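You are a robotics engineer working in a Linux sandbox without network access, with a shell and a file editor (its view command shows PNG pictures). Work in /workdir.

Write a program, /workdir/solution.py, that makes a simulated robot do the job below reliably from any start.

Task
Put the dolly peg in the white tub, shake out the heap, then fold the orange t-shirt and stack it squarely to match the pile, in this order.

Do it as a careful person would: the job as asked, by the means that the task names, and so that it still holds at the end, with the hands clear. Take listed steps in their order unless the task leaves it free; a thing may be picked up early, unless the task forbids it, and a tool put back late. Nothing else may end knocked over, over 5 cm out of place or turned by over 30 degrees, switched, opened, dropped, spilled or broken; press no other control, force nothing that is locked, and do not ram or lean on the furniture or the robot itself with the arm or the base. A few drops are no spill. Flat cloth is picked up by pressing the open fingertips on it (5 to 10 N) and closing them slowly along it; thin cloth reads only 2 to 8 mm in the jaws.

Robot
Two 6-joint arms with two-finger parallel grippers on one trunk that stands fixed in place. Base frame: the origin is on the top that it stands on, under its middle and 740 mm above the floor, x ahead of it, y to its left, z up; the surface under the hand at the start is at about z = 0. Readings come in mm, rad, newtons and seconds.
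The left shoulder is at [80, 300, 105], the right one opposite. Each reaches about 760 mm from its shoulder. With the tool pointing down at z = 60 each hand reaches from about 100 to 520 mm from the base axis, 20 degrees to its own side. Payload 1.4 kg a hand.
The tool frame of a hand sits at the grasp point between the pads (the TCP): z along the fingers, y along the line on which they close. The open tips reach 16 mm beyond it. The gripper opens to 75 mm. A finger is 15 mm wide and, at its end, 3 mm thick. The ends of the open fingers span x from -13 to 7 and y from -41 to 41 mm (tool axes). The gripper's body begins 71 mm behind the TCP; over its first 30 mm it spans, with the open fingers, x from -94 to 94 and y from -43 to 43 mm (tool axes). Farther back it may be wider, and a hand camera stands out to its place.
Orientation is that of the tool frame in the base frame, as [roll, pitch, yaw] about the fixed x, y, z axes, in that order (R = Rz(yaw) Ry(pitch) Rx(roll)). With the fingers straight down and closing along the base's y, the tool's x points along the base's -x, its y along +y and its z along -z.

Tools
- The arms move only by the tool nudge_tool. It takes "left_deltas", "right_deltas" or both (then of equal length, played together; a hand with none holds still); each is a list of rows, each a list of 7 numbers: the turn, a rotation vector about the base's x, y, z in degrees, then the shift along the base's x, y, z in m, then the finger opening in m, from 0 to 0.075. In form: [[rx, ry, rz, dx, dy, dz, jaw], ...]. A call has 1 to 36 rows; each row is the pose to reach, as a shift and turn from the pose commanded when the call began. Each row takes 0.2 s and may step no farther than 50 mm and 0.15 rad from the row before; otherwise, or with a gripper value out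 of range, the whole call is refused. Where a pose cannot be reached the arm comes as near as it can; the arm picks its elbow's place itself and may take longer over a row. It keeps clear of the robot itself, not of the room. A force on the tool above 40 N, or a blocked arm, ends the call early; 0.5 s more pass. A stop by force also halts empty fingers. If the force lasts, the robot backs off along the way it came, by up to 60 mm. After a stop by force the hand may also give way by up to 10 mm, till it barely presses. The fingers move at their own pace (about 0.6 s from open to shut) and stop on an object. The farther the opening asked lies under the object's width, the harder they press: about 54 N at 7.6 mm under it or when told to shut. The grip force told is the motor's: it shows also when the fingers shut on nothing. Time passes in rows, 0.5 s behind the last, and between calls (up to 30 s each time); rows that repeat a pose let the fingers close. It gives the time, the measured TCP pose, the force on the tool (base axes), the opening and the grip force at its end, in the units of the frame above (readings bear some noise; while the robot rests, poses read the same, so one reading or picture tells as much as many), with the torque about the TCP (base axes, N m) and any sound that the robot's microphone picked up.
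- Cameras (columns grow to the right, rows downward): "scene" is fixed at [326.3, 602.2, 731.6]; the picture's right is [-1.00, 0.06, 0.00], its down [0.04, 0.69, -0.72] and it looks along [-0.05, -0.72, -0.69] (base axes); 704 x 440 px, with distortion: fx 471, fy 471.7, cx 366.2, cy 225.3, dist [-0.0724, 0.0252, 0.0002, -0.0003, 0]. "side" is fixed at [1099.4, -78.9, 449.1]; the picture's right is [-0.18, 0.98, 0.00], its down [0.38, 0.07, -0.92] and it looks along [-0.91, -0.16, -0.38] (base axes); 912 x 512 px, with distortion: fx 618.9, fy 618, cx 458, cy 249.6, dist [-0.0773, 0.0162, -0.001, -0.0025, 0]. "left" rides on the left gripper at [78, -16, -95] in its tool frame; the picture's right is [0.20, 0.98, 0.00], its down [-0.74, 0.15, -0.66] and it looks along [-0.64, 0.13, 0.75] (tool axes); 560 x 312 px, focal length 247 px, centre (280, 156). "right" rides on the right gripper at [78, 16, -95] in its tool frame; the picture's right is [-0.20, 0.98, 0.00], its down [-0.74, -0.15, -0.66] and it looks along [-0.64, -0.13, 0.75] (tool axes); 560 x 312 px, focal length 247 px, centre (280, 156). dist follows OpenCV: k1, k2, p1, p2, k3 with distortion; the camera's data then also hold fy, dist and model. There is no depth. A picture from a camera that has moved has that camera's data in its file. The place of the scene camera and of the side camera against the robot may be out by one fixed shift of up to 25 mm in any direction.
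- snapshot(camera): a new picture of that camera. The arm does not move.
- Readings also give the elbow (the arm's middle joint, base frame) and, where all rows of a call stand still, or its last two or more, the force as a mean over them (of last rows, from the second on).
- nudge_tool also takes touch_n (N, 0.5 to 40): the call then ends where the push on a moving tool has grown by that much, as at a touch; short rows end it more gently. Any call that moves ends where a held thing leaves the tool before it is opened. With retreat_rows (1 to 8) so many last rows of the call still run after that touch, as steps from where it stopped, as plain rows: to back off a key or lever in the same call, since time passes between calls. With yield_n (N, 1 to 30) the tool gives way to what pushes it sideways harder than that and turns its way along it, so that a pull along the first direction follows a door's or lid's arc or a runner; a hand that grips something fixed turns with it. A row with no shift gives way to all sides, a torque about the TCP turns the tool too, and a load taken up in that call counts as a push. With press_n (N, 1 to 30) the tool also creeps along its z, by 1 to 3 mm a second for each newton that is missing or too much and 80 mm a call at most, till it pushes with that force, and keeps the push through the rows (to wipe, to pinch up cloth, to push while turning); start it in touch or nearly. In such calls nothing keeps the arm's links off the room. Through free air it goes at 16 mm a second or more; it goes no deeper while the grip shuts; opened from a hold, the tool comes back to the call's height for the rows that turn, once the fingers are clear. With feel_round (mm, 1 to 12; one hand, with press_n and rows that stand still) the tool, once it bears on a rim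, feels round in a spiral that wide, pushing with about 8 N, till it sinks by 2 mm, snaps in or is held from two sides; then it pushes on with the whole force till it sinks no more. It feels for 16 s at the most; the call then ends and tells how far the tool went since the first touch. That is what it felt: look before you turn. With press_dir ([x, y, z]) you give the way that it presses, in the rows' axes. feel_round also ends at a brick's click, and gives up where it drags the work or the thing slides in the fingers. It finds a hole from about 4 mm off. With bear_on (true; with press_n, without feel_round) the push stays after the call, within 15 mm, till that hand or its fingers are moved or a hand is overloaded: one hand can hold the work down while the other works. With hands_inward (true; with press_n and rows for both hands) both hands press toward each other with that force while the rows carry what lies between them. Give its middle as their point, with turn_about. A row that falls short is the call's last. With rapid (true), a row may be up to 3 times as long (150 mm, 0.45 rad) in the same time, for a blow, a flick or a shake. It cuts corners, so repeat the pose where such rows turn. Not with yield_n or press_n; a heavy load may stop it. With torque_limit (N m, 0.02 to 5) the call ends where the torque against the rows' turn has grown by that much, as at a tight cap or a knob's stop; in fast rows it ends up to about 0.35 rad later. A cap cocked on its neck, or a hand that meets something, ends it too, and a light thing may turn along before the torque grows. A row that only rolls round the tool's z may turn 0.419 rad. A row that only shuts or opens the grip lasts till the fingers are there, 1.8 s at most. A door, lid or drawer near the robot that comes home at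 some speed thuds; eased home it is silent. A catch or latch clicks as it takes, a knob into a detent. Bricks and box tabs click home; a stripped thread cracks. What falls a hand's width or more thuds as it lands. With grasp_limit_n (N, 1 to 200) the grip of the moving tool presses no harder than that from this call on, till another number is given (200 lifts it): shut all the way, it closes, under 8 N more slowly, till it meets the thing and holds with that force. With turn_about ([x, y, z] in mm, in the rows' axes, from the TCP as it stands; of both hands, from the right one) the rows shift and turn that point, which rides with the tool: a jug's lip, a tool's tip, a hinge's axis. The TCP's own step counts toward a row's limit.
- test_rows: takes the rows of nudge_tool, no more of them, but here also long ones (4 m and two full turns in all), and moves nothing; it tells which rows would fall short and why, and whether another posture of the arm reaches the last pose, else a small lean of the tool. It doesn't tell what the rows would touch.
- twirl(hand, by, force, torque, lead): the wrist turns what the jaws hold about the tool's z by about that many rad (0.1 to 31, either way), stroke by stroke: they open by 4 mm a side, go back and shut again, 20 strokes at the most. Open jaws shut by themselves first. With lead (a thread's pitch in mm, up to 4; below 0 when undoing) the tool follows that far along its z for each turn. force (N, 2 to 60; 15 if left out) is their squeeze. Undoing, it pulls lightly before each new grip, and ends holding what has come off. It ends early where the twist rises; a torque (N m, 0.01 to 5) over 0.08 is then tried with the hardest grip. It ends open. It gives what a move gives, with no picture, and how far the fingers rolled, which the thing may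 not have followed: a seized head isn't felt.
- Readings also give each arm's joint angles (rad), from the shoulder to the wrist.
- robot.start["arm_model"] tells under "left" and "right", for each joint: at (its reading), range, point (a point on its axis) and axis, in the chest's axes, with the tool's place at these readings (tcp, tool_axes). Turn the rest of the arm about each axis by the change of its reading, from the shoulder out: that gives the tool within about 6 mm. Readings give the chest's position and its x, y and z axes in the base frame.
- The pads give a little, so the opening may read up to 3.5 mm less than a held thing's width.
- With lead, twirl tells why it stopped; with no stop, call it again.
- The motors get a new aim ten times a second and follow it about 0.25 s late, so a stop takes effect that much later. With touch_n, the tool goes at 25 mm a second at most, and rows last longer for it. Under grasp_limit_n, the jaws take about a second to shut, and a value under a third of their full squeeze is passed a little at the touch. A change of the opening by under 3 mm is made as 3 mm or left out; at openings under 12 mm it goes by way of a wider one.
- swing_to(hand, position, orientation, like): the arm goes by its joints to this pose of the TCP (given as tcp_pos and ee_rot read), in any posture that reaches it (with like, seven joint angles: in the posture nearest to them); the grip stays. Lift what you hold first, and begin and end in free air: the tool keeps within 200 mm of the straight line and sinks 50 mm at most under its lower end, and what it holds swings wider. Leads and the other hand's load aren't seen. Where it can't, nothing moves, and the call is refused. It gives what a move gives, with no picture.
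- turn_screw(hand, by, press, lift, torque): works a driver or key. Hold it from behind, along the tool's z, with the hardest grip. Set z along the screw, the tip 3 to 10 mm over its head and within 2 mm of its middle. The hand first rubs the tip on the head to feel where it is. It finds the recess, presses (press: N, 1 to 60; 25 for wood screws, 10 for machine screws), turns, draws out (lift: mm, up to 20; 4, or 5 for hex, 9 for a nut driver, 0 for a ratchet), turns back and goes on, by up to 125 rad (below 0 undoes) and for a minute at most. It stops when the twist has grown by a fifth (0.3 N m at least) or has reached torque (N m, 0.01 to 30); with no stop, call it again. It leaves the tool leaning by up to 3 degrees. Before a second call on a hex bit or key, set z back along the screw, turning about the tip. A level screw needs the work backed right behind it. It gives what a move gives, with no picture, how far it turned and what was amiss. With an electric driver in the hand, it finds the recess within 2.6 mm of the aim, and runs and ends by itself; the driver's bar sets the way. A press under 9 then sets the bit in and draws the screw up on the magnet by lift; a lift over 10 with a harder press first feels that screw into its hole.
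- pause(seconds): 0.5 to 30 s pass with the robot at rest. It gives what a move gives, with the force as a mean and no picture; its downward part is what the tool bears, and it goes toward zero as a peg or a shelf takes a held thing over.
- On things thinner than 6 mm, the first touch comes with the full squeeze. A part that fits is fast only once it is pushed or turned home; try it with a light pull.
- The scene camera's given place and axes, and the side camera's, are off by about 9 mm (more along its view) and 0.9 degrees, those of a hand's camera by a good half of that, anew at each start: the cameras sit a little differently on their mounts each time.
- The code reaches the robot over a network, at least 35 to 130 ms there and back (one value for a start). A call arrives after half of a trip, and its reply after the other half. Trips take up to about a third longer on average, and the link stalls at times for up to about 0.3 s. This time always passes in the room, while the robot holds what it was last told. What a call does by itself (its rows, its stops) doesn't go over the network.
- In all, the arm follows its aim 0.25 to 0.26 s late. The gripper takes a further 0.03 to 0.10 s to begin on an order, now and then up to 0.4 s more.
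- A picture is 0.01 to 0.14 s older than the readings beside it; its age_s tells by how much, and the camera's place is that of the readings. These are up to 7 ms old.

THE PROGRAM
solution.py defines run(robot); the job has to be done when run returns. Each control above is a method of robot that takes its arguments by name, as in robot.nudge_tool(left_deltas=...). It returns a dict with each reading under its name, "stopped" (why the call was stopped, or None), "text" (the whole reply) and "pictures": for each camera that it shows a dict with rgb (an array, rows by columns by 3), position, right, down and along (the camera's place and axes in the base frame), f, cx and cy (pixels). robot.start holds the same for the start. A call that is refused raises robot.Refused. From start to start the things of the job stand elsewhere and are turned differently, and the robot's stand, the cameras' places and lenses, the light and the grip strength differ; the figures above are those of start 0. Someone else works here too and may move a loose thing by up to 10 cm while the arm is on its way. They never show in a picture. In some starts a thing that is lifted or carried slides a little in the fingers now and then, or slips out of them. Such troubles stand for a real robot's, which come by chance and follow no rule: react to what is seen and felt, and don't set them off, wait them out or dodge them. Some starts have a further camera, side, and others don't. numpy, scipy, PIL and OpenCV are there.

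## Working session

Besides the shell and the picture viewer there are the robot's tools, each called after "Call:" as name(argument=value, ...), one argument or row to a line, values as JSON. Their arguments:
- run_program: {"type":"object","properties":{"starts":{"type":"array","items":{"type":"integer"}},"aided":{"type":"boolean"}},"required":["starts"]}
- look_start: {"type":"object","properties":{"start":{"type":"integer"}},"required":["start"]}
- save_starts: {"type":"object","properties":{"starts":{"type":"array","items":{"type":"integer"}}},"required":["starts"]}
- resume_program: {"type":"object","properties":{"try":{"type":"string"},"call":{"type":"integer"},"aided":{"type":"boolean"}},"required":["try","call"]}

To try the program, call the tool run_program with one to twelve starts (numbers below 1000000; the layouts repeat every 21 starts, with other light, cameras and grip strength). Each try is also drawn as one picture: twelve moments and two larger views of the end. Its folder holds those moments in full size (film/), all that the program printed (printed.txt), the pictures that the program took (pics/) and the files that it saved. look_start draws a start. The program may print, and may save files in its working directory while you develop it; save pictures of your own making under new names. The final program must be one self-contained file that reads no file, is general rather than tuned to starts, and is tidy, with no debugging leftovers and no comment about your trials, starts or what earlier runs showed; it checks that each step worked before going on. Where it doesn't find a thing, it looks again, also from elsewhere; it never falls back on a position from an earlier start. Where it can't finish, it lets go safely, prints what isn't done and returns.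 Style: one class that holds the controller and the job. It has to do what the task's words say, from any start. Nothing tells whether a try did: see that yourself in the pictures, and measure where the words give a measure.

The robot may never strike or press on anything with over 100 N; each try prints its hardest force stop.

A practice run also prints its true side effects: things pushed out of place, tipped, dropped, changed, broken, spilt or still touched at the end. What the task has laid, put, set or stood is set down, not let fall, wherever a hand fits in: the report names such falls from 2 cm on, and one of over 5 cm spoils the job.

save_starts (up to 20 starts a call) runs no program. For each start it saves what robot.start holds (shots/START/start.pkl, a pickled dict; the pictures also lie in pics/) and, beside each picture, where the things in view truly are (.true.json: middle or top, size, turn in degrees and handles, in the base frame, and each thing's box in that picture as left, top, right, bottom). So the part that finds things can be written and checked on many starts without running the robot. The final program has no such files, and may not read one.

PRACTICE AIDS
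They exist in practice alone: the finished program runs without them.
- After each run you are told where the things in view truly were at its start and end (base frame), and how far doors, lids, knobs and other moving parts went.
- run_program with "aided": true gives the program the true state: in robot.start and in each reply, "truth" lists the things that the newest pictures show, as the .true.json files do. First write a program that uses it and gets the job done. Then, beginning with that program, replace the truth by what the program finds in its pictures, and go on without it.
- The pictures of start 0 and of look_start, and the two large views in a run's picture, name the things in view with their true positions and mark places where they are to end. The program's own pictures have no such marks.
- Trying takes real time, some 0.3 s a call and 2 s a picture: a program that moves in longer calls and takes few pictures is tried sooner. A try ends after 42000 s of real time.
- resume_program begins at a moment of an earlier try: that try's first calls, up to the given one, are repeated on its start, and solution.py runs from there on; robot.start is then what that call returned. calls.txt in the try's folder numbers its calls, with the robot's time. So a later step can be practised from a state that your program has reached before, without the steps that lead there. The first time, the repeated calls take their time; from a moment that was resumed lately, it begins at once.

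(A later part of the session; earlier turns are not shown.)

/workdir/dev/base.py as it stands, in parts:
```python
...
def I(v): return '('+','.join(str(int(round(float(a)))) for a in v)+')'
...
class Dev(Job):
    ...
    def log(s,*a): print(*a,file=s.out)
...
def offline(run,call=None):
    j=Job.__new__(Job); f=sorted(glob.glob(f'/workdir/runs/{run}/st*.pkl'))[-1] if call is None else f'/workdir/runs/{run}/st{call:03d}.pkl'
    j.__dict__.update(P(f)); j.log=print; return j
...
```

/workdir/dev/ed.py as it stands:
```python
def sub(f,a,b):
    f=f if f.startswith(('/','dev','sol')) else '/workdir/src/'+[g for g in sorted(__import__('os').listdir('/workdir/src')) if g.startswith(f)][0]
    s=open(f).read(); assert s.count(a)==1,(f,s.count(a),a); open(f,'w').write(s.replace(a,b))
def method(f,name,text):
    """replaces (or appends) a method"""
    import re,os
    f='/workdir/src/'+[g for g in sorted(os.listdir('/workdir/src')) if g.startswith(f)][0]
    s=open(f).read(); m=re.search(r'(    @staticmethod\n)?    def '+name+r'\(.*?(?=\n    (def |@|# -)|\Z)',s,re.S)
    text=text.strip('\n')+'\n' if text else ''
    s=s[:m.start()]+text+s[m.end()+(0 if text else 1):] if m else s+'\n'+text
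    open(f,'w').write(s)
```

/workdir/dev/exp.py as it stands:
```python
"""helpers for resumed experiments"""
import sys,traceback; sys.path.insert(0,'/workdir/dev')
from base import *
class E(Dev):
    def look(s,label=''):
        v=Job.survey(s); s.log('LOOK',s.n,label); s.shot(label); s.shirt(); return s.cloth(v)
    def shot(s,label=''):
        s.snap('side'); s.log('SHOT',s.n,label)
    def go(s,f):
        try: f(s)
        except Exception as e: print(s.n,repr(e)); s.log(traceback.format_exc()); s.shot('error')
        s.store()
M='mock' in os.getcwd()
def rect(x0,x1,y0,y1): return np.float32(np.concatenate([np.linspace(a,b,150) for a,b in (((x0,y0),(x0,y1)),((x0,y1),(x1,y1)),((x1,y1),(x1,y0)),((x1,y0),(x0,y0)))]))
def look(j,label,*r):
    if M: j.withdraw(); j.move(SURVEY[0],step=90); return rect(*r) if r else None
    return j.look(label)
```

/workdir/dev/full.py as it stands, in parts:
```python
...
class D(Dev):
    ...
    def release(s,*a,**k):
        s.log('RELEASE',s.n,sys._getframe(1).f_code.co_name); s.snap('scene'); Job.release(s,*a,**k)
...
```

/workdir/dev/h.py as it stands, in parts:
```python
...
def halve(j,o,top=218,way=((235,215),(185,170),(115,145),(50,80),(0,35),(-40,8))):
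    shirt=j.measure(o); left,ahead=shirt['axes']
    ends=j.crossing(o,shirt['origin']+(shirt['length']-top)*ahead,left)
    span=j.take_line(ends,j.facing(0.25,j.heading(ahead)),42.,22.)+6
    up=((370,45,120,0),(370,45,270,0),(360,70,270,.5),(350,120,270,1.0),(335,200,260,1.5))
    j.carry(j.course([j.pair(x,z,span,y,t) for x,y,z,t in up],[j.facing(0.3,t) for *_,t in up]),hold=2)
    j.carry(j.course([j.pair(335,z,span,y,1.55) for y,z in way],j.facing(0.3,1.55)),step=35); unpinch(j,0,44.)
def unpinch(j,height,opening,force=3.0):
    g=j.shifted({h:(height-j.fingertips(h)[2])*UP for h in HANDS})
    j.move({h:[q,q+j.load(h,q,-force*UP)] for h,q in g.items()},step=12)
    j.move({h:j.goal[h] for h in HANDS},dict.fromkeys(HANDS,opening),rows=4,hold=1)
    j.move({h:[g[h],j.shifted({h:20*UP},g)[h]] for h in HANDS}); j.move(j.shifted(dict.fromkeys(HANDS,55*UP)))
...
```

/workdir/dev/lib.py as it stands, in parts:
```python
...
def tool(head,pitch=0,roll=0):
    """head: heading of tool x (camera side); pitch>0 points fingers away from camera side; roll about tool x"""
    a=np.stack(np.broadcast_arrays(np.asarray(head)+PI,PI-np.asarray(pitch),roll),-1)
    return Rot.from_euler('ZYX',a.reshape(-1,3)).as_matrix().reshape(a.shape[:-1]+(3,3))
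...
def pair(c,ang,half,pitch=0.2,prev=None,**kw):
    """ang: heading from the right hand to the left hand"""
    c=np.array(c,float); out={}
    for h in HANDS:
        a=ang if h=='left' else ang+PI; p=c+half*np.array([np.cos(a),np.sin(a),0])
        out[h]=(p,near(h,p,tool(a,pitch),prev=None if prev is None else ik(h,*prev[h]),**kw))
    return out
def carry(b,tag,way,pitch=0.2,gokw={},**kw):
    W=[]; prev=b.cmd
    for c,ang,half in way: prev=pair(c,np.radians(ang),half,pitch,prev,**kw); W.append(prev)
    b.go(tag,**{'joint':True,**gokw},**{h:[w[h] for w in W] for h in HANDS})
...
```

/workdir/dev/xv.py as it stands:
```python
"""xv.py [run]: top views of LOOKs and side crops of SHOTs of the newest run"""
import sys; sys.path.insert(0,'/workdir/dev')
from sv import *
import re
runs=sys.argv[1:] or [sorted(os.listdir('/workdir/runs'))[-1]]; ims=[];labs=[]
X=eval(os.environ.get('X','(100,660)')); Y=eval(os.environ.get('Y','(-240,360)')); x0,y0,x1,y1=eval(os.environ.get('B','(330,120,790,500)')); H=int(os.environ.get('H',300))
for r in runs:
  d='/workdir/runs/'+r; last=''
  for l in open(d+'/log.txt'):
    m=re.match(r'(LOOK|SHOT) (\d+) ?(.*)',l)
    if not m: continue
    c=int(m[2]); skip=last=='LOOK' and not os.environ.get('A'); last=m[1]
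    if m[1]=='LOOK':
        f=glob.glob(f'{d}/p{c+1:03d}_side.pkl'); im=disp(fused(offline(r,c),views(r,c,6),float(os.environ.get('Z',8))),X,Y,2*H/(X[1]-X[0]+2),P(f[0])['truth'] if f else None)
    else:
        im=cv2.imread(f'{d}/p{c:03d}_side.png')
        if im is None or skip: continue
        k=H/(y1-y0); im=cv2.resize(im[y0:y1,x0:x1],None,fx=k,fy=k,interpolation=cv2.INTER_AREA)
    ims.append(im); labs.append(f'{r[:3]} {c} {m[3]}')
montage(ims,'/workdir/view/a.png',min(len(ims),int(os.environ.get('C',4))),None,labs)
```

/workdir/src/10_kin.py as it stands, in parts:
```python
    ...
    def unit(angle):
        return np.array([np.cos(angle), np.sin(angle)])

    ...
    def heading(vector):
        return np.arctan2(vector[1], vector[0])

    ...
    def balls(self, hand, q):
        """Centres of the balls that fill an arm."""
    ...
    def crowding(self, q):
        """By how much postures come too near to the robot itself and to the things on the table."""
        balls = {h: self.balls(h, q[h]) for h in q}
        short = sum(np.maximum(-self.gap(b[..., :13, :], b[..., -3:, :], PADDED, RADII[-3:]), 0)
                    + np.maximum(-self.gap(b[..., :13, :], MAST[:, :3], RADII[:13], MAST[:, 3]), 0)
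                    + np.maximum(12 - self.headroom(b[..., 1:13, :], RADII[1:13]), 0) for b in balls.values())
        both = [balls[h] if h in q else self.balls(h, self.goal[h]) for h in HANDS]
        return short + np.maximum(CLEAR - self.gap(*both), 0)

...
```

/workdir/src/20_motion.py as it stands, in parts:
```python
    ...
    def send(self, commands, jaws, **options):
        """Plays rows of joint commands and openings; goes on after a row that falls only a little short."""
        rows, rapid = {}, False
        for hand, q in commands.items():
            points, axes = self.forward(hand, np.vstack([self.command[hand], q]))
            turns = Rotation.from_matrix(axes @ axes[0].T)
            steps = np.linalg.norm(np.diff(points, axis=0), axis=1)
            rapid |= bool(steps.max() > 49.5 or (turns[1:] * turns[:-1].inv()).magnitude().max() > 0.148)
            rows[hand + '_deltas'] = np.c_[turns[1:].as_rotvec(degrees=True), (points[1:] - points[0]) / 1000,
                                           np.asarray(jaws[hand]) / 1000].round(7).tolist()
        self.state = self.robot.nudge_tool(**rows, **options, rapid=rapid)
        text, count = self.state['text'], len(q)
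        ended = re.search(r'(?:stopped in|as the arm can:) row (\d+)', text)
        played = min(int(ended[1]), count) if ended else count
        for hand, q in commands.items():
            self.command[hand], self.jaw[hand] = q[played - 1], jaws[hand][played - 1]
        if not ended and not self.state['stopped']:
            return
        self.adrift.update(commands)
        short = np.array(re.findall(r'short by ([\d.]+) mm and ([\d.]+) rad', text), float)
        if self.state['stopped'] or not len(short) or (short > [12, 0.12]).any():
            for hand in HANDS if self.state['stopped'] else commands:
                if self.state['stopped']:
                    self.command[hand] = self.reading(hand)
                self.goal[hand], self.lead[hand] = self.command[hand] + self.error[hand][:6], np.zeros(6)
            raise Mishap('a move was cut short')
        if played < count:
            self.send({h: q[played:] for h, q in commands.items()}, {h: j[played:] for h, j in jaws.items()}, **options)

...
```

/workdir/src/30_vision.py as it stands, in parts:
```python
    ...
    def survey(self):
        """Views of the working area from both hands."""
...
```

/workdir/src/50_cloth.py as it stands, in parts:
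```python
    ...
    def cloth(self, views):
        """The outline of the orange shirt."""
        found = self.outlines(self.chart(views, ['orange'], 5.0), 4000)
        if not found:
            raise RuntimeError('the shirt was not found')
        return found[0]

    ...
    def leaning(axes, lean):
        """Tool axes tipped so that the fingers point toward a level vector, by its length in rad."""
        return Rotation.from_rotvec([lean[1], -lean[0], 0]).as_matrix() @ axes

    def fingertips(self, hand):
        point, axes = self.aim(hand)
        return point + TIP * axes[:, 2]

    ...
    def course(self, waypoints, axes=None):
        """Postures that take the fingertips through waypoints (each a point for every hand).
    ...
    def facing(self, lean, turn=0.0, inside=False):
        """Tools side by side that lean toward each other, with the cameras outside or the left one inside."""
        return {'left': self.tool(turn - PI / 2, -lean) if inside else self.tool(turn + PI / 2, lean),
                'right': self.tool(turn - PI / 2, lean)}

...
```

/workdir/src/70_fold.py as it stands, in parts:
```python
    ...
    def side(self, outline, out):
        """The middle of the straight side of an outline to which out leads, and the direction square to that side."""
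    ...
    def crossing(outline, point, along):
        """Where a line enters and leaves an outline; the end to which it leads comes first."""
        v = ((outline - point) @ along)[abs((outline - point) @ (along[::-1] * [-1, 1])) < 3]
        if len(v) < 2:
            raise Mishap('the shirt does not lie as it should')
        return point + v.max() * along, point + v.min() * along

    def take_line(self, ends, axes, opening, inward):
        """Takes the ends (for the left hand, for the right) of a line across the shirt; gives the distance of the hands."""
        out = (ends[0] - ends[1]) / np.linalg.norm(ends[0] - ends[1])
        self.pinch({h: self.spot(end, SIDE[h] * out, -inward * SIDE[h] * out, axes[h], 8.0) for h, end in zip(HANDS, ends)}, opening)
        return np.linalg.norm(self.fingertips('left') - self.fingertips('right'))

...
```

```bash
cd /workdir; r=runs/$(ls runs | tail -1); grep -E 'own|width|refind|unpinch|accordion<main' $r/log.txt | cut -c1-150 | tail -24; B='(230,60,730,512)' H=380 python3 dev/xv.py
```

```text
    refind left (366,200) (0,-14)
    refind right (347,-122) (0,2)
[173] unpinch<halve t=232/308  |l (198,-36,29) e(5,-11,22) F(1,2,15) w=3.4 |r (470,-42,23) e(5,7,18) F(3,4,11) w=3.6
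[174] unpinch<halve t=233/346  |l (198,-51,34) e(5,-27,28) F(0,0,14) w=43.7 |r (474,-38,23) e(9,11,18) F(0,1,8) w=44.0
[175] unpinch<halve t=234/367  |l (195,-40,37) e(-1,-7,2) F(1,1,-1) w=44.0 |r (474,-41,44) e(3,5,8) F(-2,-2,-1) w=44.2
[176] unpinch<halve t=236/385  |l (195,-36,92) e(-1,-3,2) F(0,-1,-2) w=44.0 |r (470,-44,87) e(0,1,-4) F(0,0,-2) w=44.2
    own (187,152,2) (493,135,1) (565,79,10) (156,88,11) neck (330,168,2) open 0.51 top 32.0 box (184,-33,8) (497,-42,9) (569,82,4) (187,152,2)
width 334.18727187484745 length 235.01252030425516
    refind left (238,156) (0,-8)
    refind right (243,-52) (1,8)
[196] accordion<main t=264/537  |l (376,27,364) e(2,-3,3) F(-2,2,-4) w=3.6 |r (367,-147,361) e(-5,0,0) F(-1,1,-4) w=5.0
[205] unpinch<main t=275/640  |l (362,25,28) e(3,-6,14) F(1,0,10) w=3.6 |r (367,-144,28) e(8,6,12) F(0,-1,7) w=5.0
[207] unpinch<main t=278/675  |l (358,25,32) e(-2,-6,18) F(0,-1,3) w=44.2 |r (358,-144,28) e(-1,6,13) F(-3,-1,12) w=44.2
[208] unpinch<main t=279/684  |l (359,23,39) e(-4,-3,-4) F(2,-3,0) w=44.2 |r (359,-143,40) e(-4,3,-2) F(0,0,-2) w=44.5
[209] unpinch<main t=280/692  |l (363,21,96) e(0,-5,-1) F(0,0,-1) w=44.2 |r (364,-141,98) e(1,5,1) F(0,0,-1) w=44.5
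[211] swing_to time_s: 281.6 left_tcp_pos: [367.7, 14.5, 170.9] left_ee_rot: [-3.124, 0.519, 1.557] left_contact_force: [-3.4, 3.6, -2.4] left_wrist_t
[212] swing_to time_s: 282.5 left_tcp_pos: [370.1, 12.2, 169.8] left_ee_rot: [-3.087, 0.49, 1.573] left_contact_force: [-5.2, 3.7, -4.7] left_wrist_to
    own (454,-135,17) (373,-128,1) (408,-39,1) (463,-89,17) neck (442,52,2) open 0.28 top 61.0 box (496,-193,14) (519,53,8) (398,65,4) (356,-159,2)
```

View /workdir/view/a.png

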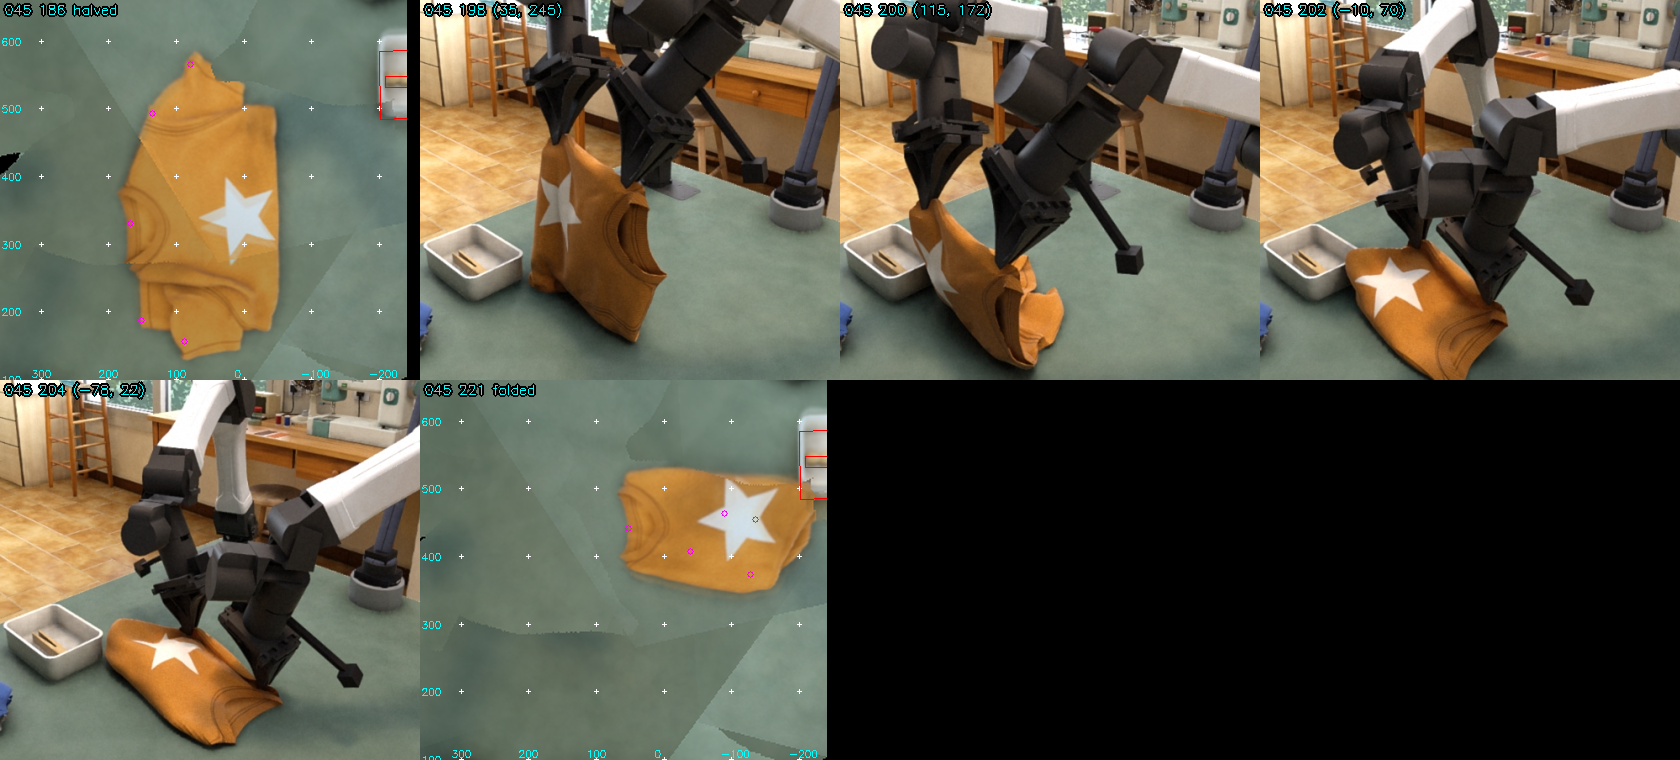

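```bash
cd /workdir; cat >> dev/h.py <<'E'
def cross(j,lean,turn=0.0,both=False):
    a=j.facing(lean,turn); n=j.unit(turn+PI/2)
    a['left']=j.leaning(j.tool(turn+PI),-0.5*lean*n)
    if both: a['right']=j.leaning(j.tool(turn+PI),0.5*lean*n)
    return a
def take_side2(j,o,off=97,both=False,opening=56.,inward=23.):
    middle,out=j.side(o,j.unit(-PI/2)); ahead=-out; left=j.unit(j.heading(ahead)+PI/2)
    e=j.crossing(o,middle+30*ahead,left); centre=(e[0]+e[1])/2; j.log('width',np.linalg.norm(e[0]-e[1]),'length',((o-middle)@ahead).max())
    ends=j.crossing(o,centre+off*left,ahead); turn=j.heading(ahead)-PI/2
    return j.take_line(ends,cross(j,0.0 if both else 0.2,turn,both),opening,inward)+6
def accordion2(j,span,way,axes,c=(440,-60),shots=(),base=0):
    f=lambda way:j.carry(j.course([j.pair(c[0]+x,z+base,span,c[1]) for x,z in way],axes),step=30,hold=1)
    m=np.mean([j.fingertips(h) for h in HANDS],0)
    j.carry(j.course([j.pair(m[0]+30,110,span,m[1]),j.pair(m[0]+90,270,span,m[1]),j.pair(c[0]-60,350+base,span,c[1])],axes),hold=3); j.shot('hung')
    k=0
    for n in (*shots,len(way)):
        f(way[k:n]); k=n; j.shot(str(way[n-1]))
E
cat > solution.py <<'E'
import sys; sys.path.insert(0,'/workdir/dev')
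from h import *
def main(j):
    halve(j,j.cloth(j.survey()) if not M else rect(150,580,-112,202),214)
    span=take_side2(j,look(j,'halved',178,492,-50,170),both=True)
    accordion2(j,span,((-40,325),(35,250),(110,205),(128,192),(60,150),(-10,72),(-45,45),(-78,22)),cross(j,0.3,0,True),c=(440,-40),shots=(4,6))
    unpinch(j,8,44.); look(j,'folded')
def run(robot): E(robot,('042_start2',153) if not M else None).go(main)
E
python3 dev/dry.py 3 2>/dev/null | cut -c1-130 | tail -23
```

```text
[14] send<look  |l (328,244,369) |r (333,-116,340) gap (84,100,78) (60,-59,-55)(15,-58,80) (9,85,-52)(4,52,86)
width 314.0 length 220.0
[15] send<pinch  |l (237,148,63) |r (242,-28,60) gap (37,100,90) (20,-1,-98)(-98,-1,-20) (-19,2,-98)(-97,13,19)
[16] send<pinch  |l (236,148,43) |r (241,-29,41) gap (37,100,83) (20,-1,-98)(-98,-1,-20) (-19,2,-98)(-97,13,19)
[17] send<pinch  |l (227,156,5) |r (244,-32,-2) gap (39,100,71) (18,2,-98)(-98,-1,-18) (-17,0,-99)(-98,13,17)
[18] send<pinch  |l (229,155,-8) |r (244,-33,-23) gap (44,100,71) (18,2,-98)(-98,-1,-18) (-17,0,-99)(-98,13,17)
[19] send<pinch  |l (229,155,-8) |r (244,-33,-23) gap (44,100,71) (18,2,-98)(-98,-1,-18) (-17,0,-99)(-98,13,17)
[20] send<pinch  |l (236,147,48) |r (238,-25,51) gap (38,100,78) (20,-1,-98)(-98,-1,-20) (-19,2,-98)(-97,13,19)
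[21] send<accordion2  |l (370,53,360) |r (362,-139,368) gap (36,100,97) (51,-50,-70)(-85,-18,-50) (57,41,-71)(-82,25,-52)
SHOT 22 hung
[23] send<<lambda>  |l (567,53,206) |r (568,-131,206) gap (116,100,145) (54,-38,-75)(-84,-26,-47) (53,25,-81)(-85,19,-50)
SHOT 24 (128, 192)
[25] send<<lambda>  |l (418,53,79) |r (422,-136,90) gap (95,100,117) (1,-15,-99)(-100,1,-1) (-4,14,-99)(-100,-1,4)
SHOT 26 (-10, 72)
[27] send<<lambda>  |l (362,46,40) |r (364,-128,38) gap (72,100,128) (-7,-11,-99)(-100,3,7) (-7,12,-99)(-100,-1,7)
SHOT 28 (-78, 22)
[29] send<unpinch  |l (363,54,5) |r (363,-135,7) gap (69,100,138) (-8,-9,-99)(-100,3,7) (-7,11,-99)(-100,-2,7)
[30] send<unpinch  |l (363,54,5) |r (363,-135,7) gap (69,100,142) (-8,-9,-99)(-100,3,7) (-7,11,-99)(-100,-2,7)
[31] send<unpinch  |l (360,47,55) |r (361,-127,54) gap (71,100,128) (-7,-11,-99)(-100,3,7) (-7,12,-99)(-100,-1,7)
[32] send<unpinch  |l (358,48,110) |r (359,-128,109) gap (71,100,114) (-7,-11,-99)(-100,3,7) (-7,12,-99)(-100,-1,7)
[33] send<rise  |l (359,53,181) |r (359,-132,180) gap (103,100,115) (7,-23,-97)(-100,0,-7) (6,20,-98)(-100,2,-6)
[34] send<look  |l (334,246,363) |r (333,-116,340) gap (128,100,138) (60,-59,-55)(15,-58,80) (9,85,-52)(4,52,86)
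```

Call:
resume_program(
  try="042_start2",
  call=153,
  aided=true,
)

```text
start 2: the program ran to its end; ended at 234 s after 22 calls; force stops 0; side effects: star tee is still touched; picture: runs/046_start2/film.png
truly, at the start (base frame, mm): dolly peg middle [447.0, -257.0, 9.0], turned -1.0 degrees; dolly tub top [536.0, -271.0, 4.0], turned 1.0 degrees; orange t-shirt middle [254.0, -203.0, 32.0], its own corners (two of the hem, then the upper outer ends) [[250.0, -124.0, 1.0], [259.0, -196.0, 1.0], [156.0, -252.0, 1.0], [331.0, -148.0, 1.0]], the middle of its top edge [232.0, -287.0, 5.0], 21% lying open; white tub middle [536.0, -271.0, 23.0], turned 1.0 degrees; folded blue t-shirt middle [763.0, -242.0, 31.0], turned 20.0 degrees; folded white t-shirt middle [769.0, -239.0, 10.0], turned 17.0 degrees
truly, at the end (base frame, mm): dolly peg middle [540.0, -264.0, 13.0], turned 0.0 degrees; dolly tub top [536.0, -271.0, 4.0], turned 1.0 degrees; orange t-shirt middle [345.0, 53.0, 7.0], its own corners (two of the hem, then the upper outer ends) [[189.0, 155.0, 2.0], [511.0, 135.0, 2.0], [564.0, 61.0, 14.0], [163.0, 51.0, 9.0]], the middle of its top edge [339.0, 167.0, 4.0], 50% lying open; white tub middle [536.0, -271.0, 23.0], turned 1.0 degrees; folded blue t-shirt middle [763.0, -242.0, 31.0], turned 20.0 degrees; folded white t-shirt middle [769.0, -239.0, 10.0], turned 17.0 degrees
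174 Mishap('a move was cut short')
```

```bash
cd /workdir; r=runs/$(ls runs | tail -1); grep -E 'own|^width|refind|pinch<take|accordion2<main' $r/log.txt | cut -c1-150 | tail -12; B='(230,60,730,512)' H=380 python3 dev/xv.py
```

```text
[163] pinch<take_line t=209/11  |l (368,182,68) e(1,-2,-2) F(2,0,2) w=75.0 |r (356,-102,68) e(2,1,-3) F(1,0,1) w=75.0
    refind left (368,202) (-1,-16)
    refind right (353,-120) (0,0)
[166] pinch<take_line t=211/13  |l (368,167,50) e(2,-1,0) F(1,0,2) w=42.0 |r (357,-102,50) e(3,0,0) F(0,0,2) w=42.0
[167] pinch<take_line t=213/20  |l (365,168,24) e(6,-3,15) F(0,0,14) w=41.7 |r (354,-104,21) e(7,3,14) F(1,1,12) w=42.0
[168] pinch<take_line t=213/24  |l (364,169,26) e(5,-2,12) F(-2,1,2) w=42.0 |r (354,-104,21) e(7,3,11) F(0,-1,7) w=42.0
[169] pinch<take_line t=220/89  |l (363,169,26) e(4,-2,12) F(-1,1,2) w=3.9 |r (350,-105,22) e(4,2,11) F(-2,-1,4) w=4.5
[170] pinch<take_line t=221/97  |l (362,170,37) e(-4,2,-3) F(0,0,-2) w=3.9 |r (352,-104,35) e(-2,-2,-6) F(0,-1,-2) w=4.2
```

View /workdir/view/a.png

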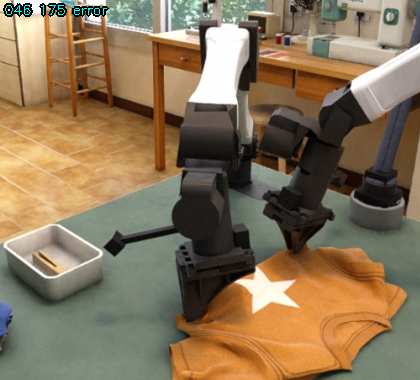

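```bash
cd /workdir; sed -n '/^\[172\]/,$p' runs/046_start2/log.txt | cut -c1-330 | head -12; grep -h -A1 -E '^\[[0-9]+\].*(stopped|blocked|force)' runs/042_start*/log.txt | grep -E '^\[' | cut -c1-110 | awk '{print $2,$4,$5,$6,$7,$8,$9,$10}' | sort | uniq -c | sort -rn | head; grep -h '>' runs/042_start*/log.txt | sed -E 's/[0-9.]+/N/g' | cut -c1-200 | sort | uniq -c | sort -rn | head
```

```text
[172] halve<main t=231/173  |l (199,-32,31) e(2,2,7) F(-2,5,4) w=3.9 |r (470,-38,28) e(1,7,4) F(4,4,4) w=2.8
[173] unpinch<halve t=232/186  |l (198,-35,29) e(4,-9,22) F(1,0,15) w=3.9 |r (470,-39,24) e(8,10,20) F(0,2,10) w=2.8
[174] unpinch<halve t=234/204  |l (200,-37,32) e(15,-22,35) F(0,2,1) w=10.9 |r (469,-40,21) e(12,16,28) F(1,3,9) w=11.2
     > left hand out of reach, approached as far as the arm can: row 1 (row 1: the arm can't take that pose from this posture; short by 0.0 mm and 0.122 rad)
Traceback (most recent call last):
  File "/workdir/dev/exp.py", line 10, in go
    try: f(s)
         ~^^^
  File "solution.py", line 4, in main
    halve(j,j.cloth(j.survey()) if not M else rect(150,580,-112,202),214)
    ~~~~~^^^^^^^^^^^^^^^^^^^^^^^^^^^^^^^^^^^^^^^^^^^^^^^^^^^^^^^^^^^^^^^^
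  File "/workdir/dev/h.py", line 9, in halve
      6 set_down<set_down stopped in row 5 (right hand): the
```

```bash
cd /workdir; python3 - <<'E'
import sys; sys.path.insert(0,'/workdir/dev')
from base import *
for c in (172,173,174):
    j=offline('046_start2',c); h='left'; q=j.command[h]; b=j.balls(h,q)
    print(c,q,(q-LOW).min().round(2),(HIGH-q).min().round(2),'mast',j.gap(b[:13],MAST[:,:3],RADII[:13],MAST[:,3]).round(),'own',j.gap(b[:13],b[-3:],PADDED,RADII[-3:]).round(),'arms',j.gap(b,j.balls('right',j.command['right'])).round(),I(b[6]))
E
grep -B1 -h "meet the robot's body" runs/042_start*/log.txt | grep -E '^\[' | cut -c1-120 | awk '{print $2,$4,$5,$6,$7,$8,$9,$10}' | sort | uniq -c | sort -rn | head -5; grep -B1 -h "at its end" runs/042_start*/log.txt | cut -c1-200
```

```text
172 [1.15 0.25 1.97 0.55 1.71 1.11] 1.67 0.95 mast 28.0 own 139.0 arms 36.0 (59,-56,101)
173 [1.15 0.28 2.03 0.59 1.72 1.1 ] 1.69 0.95 mast -1.0 own 133.0 arms 53.0 (51,-34,77)
174 [1.15 0.28 2.03 0.59 1.72 1.1 ] 1.69 0.95 mast -1.0 own 133.0 arms 53.0 (51,-34,77)
      3 set_down<set_down stopped in row 5 (right hand): the
      1 set_down<set_down |r (72,-178,92) e(-8,1,6) F(2,1,1) w=0.0  
      1 set_down<set_down |r (72,-178,90) e(-8,0,6) F(1,2,2) w=0.0  
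      1 set_down<set_down |r (72,-178,88) e(-7,2,4) F(2,1,2) w=0.0  
      1 set_down<set_down |r (72,-177,89) e(-8,2,4) F(2,2,2) w=0.0  
[161] release<release t=211/1574  |l (132,176,128) e(-10,1,8) F(0,1,-3) w=44.6 |r (176,-149,125) e(3,2,2) F(0,-1,-2) w=44.8
     > left hand out of reach, approached as far as the arm can: row 3 (row 3: joint 4 at its end (1 is at the shoulder); short by 8.0 mm and 0.0 rad)
[163] send<send t=213/1575  |l (130,178,150) e(-12,-3,-26) F(2,1,-2) w=44.6 |r (174,-153,172) e(3,1,-5) F(1,-1,-1) w=44.8
     > left hand out of reach, approached as far as the arm can: row 1 (row 1: joint 4 at its end (1 is at the shoulder); short by 17.0 mm and 0.105 rad)
[163] rise<withdraw t=213/1575  |l (130,178,150) e(-12,-3,-26) F(2,1,-2) w=44.6 |r (174,-153,172) e(3,1,-5) F(1,-1,-1) w=44.8
     > left hand out of reach, approached as far as the arm can: row 1 (row 1: joint 4 at its end (1 is at the shoulder); short by 17.0 mm and 0.105 rad)
--
[482] rise<withdraw t=628/2264  |r (74,-174,171) e(-4,9,1) F(0,0,-1) w=0.0
     > right hand out of reach, approached as far as the arm can: row 2 (row 2: joint 4 at its end (1 is at the shoulder); short by 3.0 mm and 0.0 rad)
```

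```bash
cd /workdir; python3 - <<'E'
import sys; sys.path.insert(0,'dev')
from ed import *
sub('10','np.maximum(-self.gap(b[..., :13, :], MAST[:, :3], RADII[:13], MAST[:, 3]), 0)','np.maximum(20 - self.gap(b[..., :13, :], MAST[:, :3], RADII[:13], MAST[:, 3]), 0)')
sub('dev/h.py','j.pair(335,z,span,y,1.55)','j.pair(335+0.09*(235-y),z,span,y,1.55)')
E
```

```text
(no output)
```

Call:
resume_program(
  try="042_start2",
  call=153,
  aided=true,
)

```text
start 2: the program ran to its end; ended at 234 s after 22 calls; force stops 0; side effects: star tee is still touched; picture: runs/047_start2/film.png
truly, at the start (base frame, mm): dolly peg middle [447.0, -257.0, 9.0], turned -1.0 degrees; dolly tub top [536.0, -271.0, 4.0], turned 1.0 degrees; orange t-shirt middle [254.0, -203.0, 32.0], its own corners (two of the hem, then the upper outer ends) [[250.0, -124.0, 1.0], [259.0, -196.0, 1.0], [156.0, -252.0, 1.0], [331.0, -148.0, 1.0]], the middle of its top edge [232.0, -287.0, 5.0], 21% lying open; white tub middle [536.0, -271.0, 23.0], turned 1.0 degrees; folded blue t-shirt middle [763.0, -242.0, 31.0], turned 20.0 degrees; folded white t-shirt middle [769.0, -239.0, 10.0], turned 17.0 degrees
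truly, at the end (base frame, mm): dolly peg middle [540.0, -264.0, 13.0], turned 0.0 degrees; dolly tub top [536.0, -271.0, 4.0], turned 1.0 degrees; orange t-shirt middle [367.0, 49.0, 7.0], its own corners (two of the hem, then the upper outer ends) [[207.0, 153.0, 2.0], [523.0, 136.0, 1.0], [583.0, 58.0, 11.0], [179.0, 35.0, 10.0]], the middle of its top edge [364.0, 163.0, 5.0], 49% lying open; white tub middle [536.0, -271.0, 23.0], turned 1.0 degrees; folded blue t-shirt middle [763.0, -242.0, 31.0], turned 20.0 degrees; folded white t-shirt middle [769.0, -239.0, 10.0], turned 17.0 degrees
174 Mishap('a move was cut short')
```

```bash
cd /workdir; r=runs/$(ls runs | tail -1); grep -E 'own|^width|refind|pinch<take|accordion2<main' $r/log.txt | cut -c1-150 | tail -12; B='(230,60,730,512)' H=380 python3 dev/xv.py
```

```text
[163] pinch<take_line t=209/12  |l (367,181,67) e(0,-2,-4) F(2,0,2) w=75.0 |r (357,-104,67) e(3,0,-4) F(1,1,2) w=75.0
    refind left (368,200) (-1,-14)
    refind right (353,-122) (1,2)
[166] pinch<take_line t=211/15  |l (368,167,50) e(1,-1,-1) F(0,0,2) w=42.0 |r (358,-103,50) e(3,0,0) F(1,0,2) w=42.0
[167] pinch<take_line t=212/21  |l (365,168,24) e(6,-3,15) F(0,-1,14) w=41.7 |r (354,-105,21) e(6,3,13) F(1,0,12) w=42.0
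[168] pinch<take_line t=213/25  |l (364,169,25) e(5,-3,11) F(-2,1,2) w=42.0 |r (355,-104,22) e(7,3,12) F(0,-1,8) w=42.0
[169] pinch<take_line t=220/82  |l (363,169,26) e(4,-2,12) F(-1,0,2) w=4.2 |r (352,-106,21) e(4,2,11) F(-2,-1,6) w=3.1
[170] pinch<take_line t=221/88  |l (363,170,37) e(-3,2,-4) F(0,1,-3) w=3.9 |r (355,-103,34) e(0,-1,-6) F(0,0,-2) w=3.1
```

View /workdir/view/a.png

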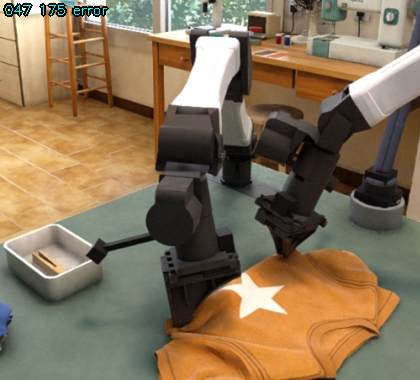

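```bash
cd /workdir; sed -n '/^\[172\]/,$p' runs/047_start2/log.txt | cut -c1-230 | head -4; sed -n '/^\[173\]/,/^\[176\]/p' runs/045_start2/log.txt | cut -c1-230; python3 - <<'E'
import sys; sys.path.insert(0,'/workdir/dev')
from base import *
for r in ('045','046','047'):
  for c in (172,173):
    j=offline(r+'_start2',c); h='left'; q=j.command[h]; b=j.balls(h,q); o=j.balls('right',j.command['right'])
    d=np.linalg.norm(b[:,None]-o,axis=-1)-RADII[:,None]-RADII; k=np.unravel_index(d.argmin(),d.shape)
    print(r,c,q,'mast',j.gap(b[:13],MAST[:,:3],RADII[:13],MAST[:,3]).round(),'arms',d.min().round(),k,'cam-other',d[6].min().round(),d[6].argmin(),I(b[6]),'low',(b[:,2]-RADII)[:13].round())
E
tail -3 runs/047_start2/calls.txt | cut -c1-400
```

```text
[172] halve<main t=231/158  |l (223,-33,31) e(2,1,8) F(-1,5,3) w=3.9 |r (492,-41,25) e(-2,5,1) F(5,4,3) w=2.8
[173] unpinch<halve t=232/171  |l (223,-37,29) e(5,-12,22) F(2,2,14) w=2.8 |r (491,-41,23) e(3,9,19) F(3,4,10) w=2.8
[174] unpinch<halve t=234/187  |l (225,-39,33) e(17,-25,37) F(1,0,0) w=10.9 |r (491,-42,20) e(10,12,29) F(0,2,9) w=10.9
     > left hand out of reach, approached as far as the arm can: row 1 (row 1: the arm can't take that pose from this posture; short by 0.0 mm and 0.122 rad)
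[173] unpinch<halve t=232/308  |l (198,-36,29) e(5,-11,22) F(1,2,15) w=3.4 |r (470,-42,23) e(5,7,18) F(3,4,11) w=3.6
[174] unpinch<halve t=233/346  |l (198,-51,34) e(5,-27,28) F(0,0,14) w=43.7 |r (474,-38,23) e(9,11,18) F(0,1,8) w=44.0
[175] unpinch<halve t=234/367  |l (195,-40,37) e(-1,-7,2) F(1,1,-1) w=44.0 |r (474,-41,44) e(3,5,8) F(-2,-2,-1) w=44.2
[176] unpinch<halve t=236/385  |l (195,-36,92) e(-1,-3,2) F(0,-1,-2) w=44.0 |r (470,-44,87) e(0,1,-4) F(0,0,-2) w=44.2
045 172 [1.15 0.22 2.01 0.5  1.73 1.15] mast 30.0 arms 35.0 (np.int64(11), np.int64(16)) cam-other 156.0 18 (61,-60,98) low [ 16.  54.  88. 108. 102. 131.  79. 117. 146. 160. 179. 196. 216.]
045 173 [1.15 0.25 2.08 0.54 1.74 1.14] mast -2.0 arms 52.0 (np.int64(11), np.int64(16)) cam-other 183.0 19 (52,-36,73) low [-15.  25.  63.  75.  72. 104.  54.  92. 121. 135. 149. 161. 194.]
046 172 [1.15 0.25 1.97 0.55 1.71 1.11] mast 28.0 arms 36.0 (np.int64(11), np.int64(16)) cam-other 160.0 18 (59,-56,101) low [ 15.  54.  89. 106. 101. 131.  82. 119. 148. 161. 179. 195. 218.]
046 173 [1.15 0.28 2.03 0.59 1.72 1.1 ] mast -1.0 arms 53.0 (np.int64(11), np.int64(16)) cam-other 183.0 19 (51,-34,77) low [-14.  25.  64.  75.  72. 105.  58.  95. 123. 136. 149. 160. 196.]
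047 172 [1.09 0.26 1.97 0.5  1.69 1.11] mast 48.0 arms 35.0 (np.int64(11), np.int64(16)) cam-other 148.0 18 (84,-61,101) low [ 16.  54.  87. 108. 101. 131.  82. 118. 147. 159. 179. 197. 216.]
047 173 [1.09 0.29 2.03 0.54 1.71 1.1 ] mast 18.0 arms 49.0 (np.int64(11), np.int64(16)) cam-other 178.0 18 (74,-38,76) low [-15.  24.  62.  75.  71. 104.  57.  93. 121. 134. 148. 161. 193.]
173 232.2 s nudge_tool
174 234.2 s nudge_tool
175 234.3 s snapshot
```

```bash
cd /workdir; python3 - <<'E'
import sys; sys.path.insert(0,'dev')
from ed import *
sub('dev/h.py','step=35); unpinch(j,0,44.)','step=35); j.release(40.)')
sub('20','(short > [12, 0.12])','(short > [12, 0.15])')
E
```

```text
(no output)
```

Call:
resume_program(
  try="042_start2",
  call=153,
  aided=true,
)

```text
start 2: the program ran to its end; ended at 282 s after 63 calls; force stops 0; side effects: none; picture: runs/048_start2/film.png
truly, at the start (base frame, mm): dolly peg middle [447.0, -257.0, 9.0], turned -1.0 degrees; dolly tub top [536.0, -271.0, 4.0], turned 1.0 degrees; orange t-shirt middle [254.0, -203.0, 32.0], its own corners (two of the hem, then the upper outer ends) [[250.0, -124.0, 1.0], [259.0, -196.0, 1.0], [156.0, -252.0, 1.0], [331.0, -148.0, 1.0]], the middle of its top edge [232.0, -287.0, 5.0], 21% lying open; white tub middle [536.0, -271.0, 23.0], turned 1.0 degrees; folded blue t-shirt middle [763.0, -242.0, 31.0], turned 20.0 degrees; folded white t-shirt middle [769.0, -239.0, 10.0], turned 17.0 degrees
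truly, at the end (base frame, mm): dolly peg middle [540.0, -264.0, 13.0], turned 0.0 degrees; dolly tub top [536.0, -271.0, 4.0], turned 1.0 degrees; orange t-shirt middle [457.0, -83.0, 14.0], its own corners (two of the hem, then the upper outer ends) [[501.0, -111.0, 13.0], [454.0, -68.0, 8.0], [468.0, -56.0, 1.0], [387.0, -77.0, 11.0]], the middle of its top edge [457.0, 52.0, 2.0], 36% lying open; white tub middle [536.0, -271.0, 23.0], turned 1.0 degrees
```

```bash
cd /workdir; r=runs/$(ls runs | tail -1); grep -E 'own|^width|refind|pinch<take|accordion2<main|  >' $r/log.txt | cut -c1-150 | tail -12; B='(230,60,730,512)' H=380 python3 dev/xv.py
```

```text
    own (208,158,2) (517,130,6) (553,74,2) (154,50,12) neck (363,164,5) open 0.5 top 40.0 box (208,-29,11) (514,-48,7) (522,135,13) (208,158,2)
width 332.0 length 228.0
[186] pinch<take_line t=246/221  |l (269,139,67) e(1,0,-4) F(0,1,2) w=75.0 |r (263,-25,69) e(0,2,-2) F(0,-1,2) w=75.0
    refind left (265,162) (1,4)
    refind right (265,-50) (0,2)
[189] pinch<take_line t=247/223  |l (271,143,50) e(2,0,-1) F(-1,-1,1) w=56.0 |r (265,-22,51) e(1,3,0) F(0,1,2) w=56.0
[190] pinch<take_line t=248/231  |l (269,145,24) e(-5,1,14) F(0,0,11) w=56.0 |r (263,-25,23) e(0,5,14) F(-1,0,12) w=56.0
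[191] pinch<take_line t=249/238  |l (268,146,26) e(-7,1,11) F(-2,1,3) w=56.0 |r (263,-25,24) e(0,4,11) F(-2,-2,3) w=56.0
[192] pinch<take_line t=256/306  |l (271,141,27) e(-3,-3,12) F(-1,-3,3) w=2.5 |r (267,-19,25) e(4,11,11) F(-3,-1,1) w=8.4
[193] pinch<take_line t=257/323  |l (268,139,40) e(-1,-4,-1) F(1,-2,-3) w=2.5 |r (265,-17,38) e(1,8,-3) F(-1,2,-2) w=5.3
[194] accordion2<main t=261/362  |l (371,47,369) e(-1,-8,7) F(-4,1,-5) w=2.5 |r (365,-128,363) e(-6,5,2) F(-2,2,-4) w=5.3
    own (501,-111,13) (454,-68,8) (468,-56,1) (387,-77,11) neck (457,52,2) open 0.36 top 48.0 box (555,-199,1) (571,23,13) (347,35,13) (311,-136,28)
```

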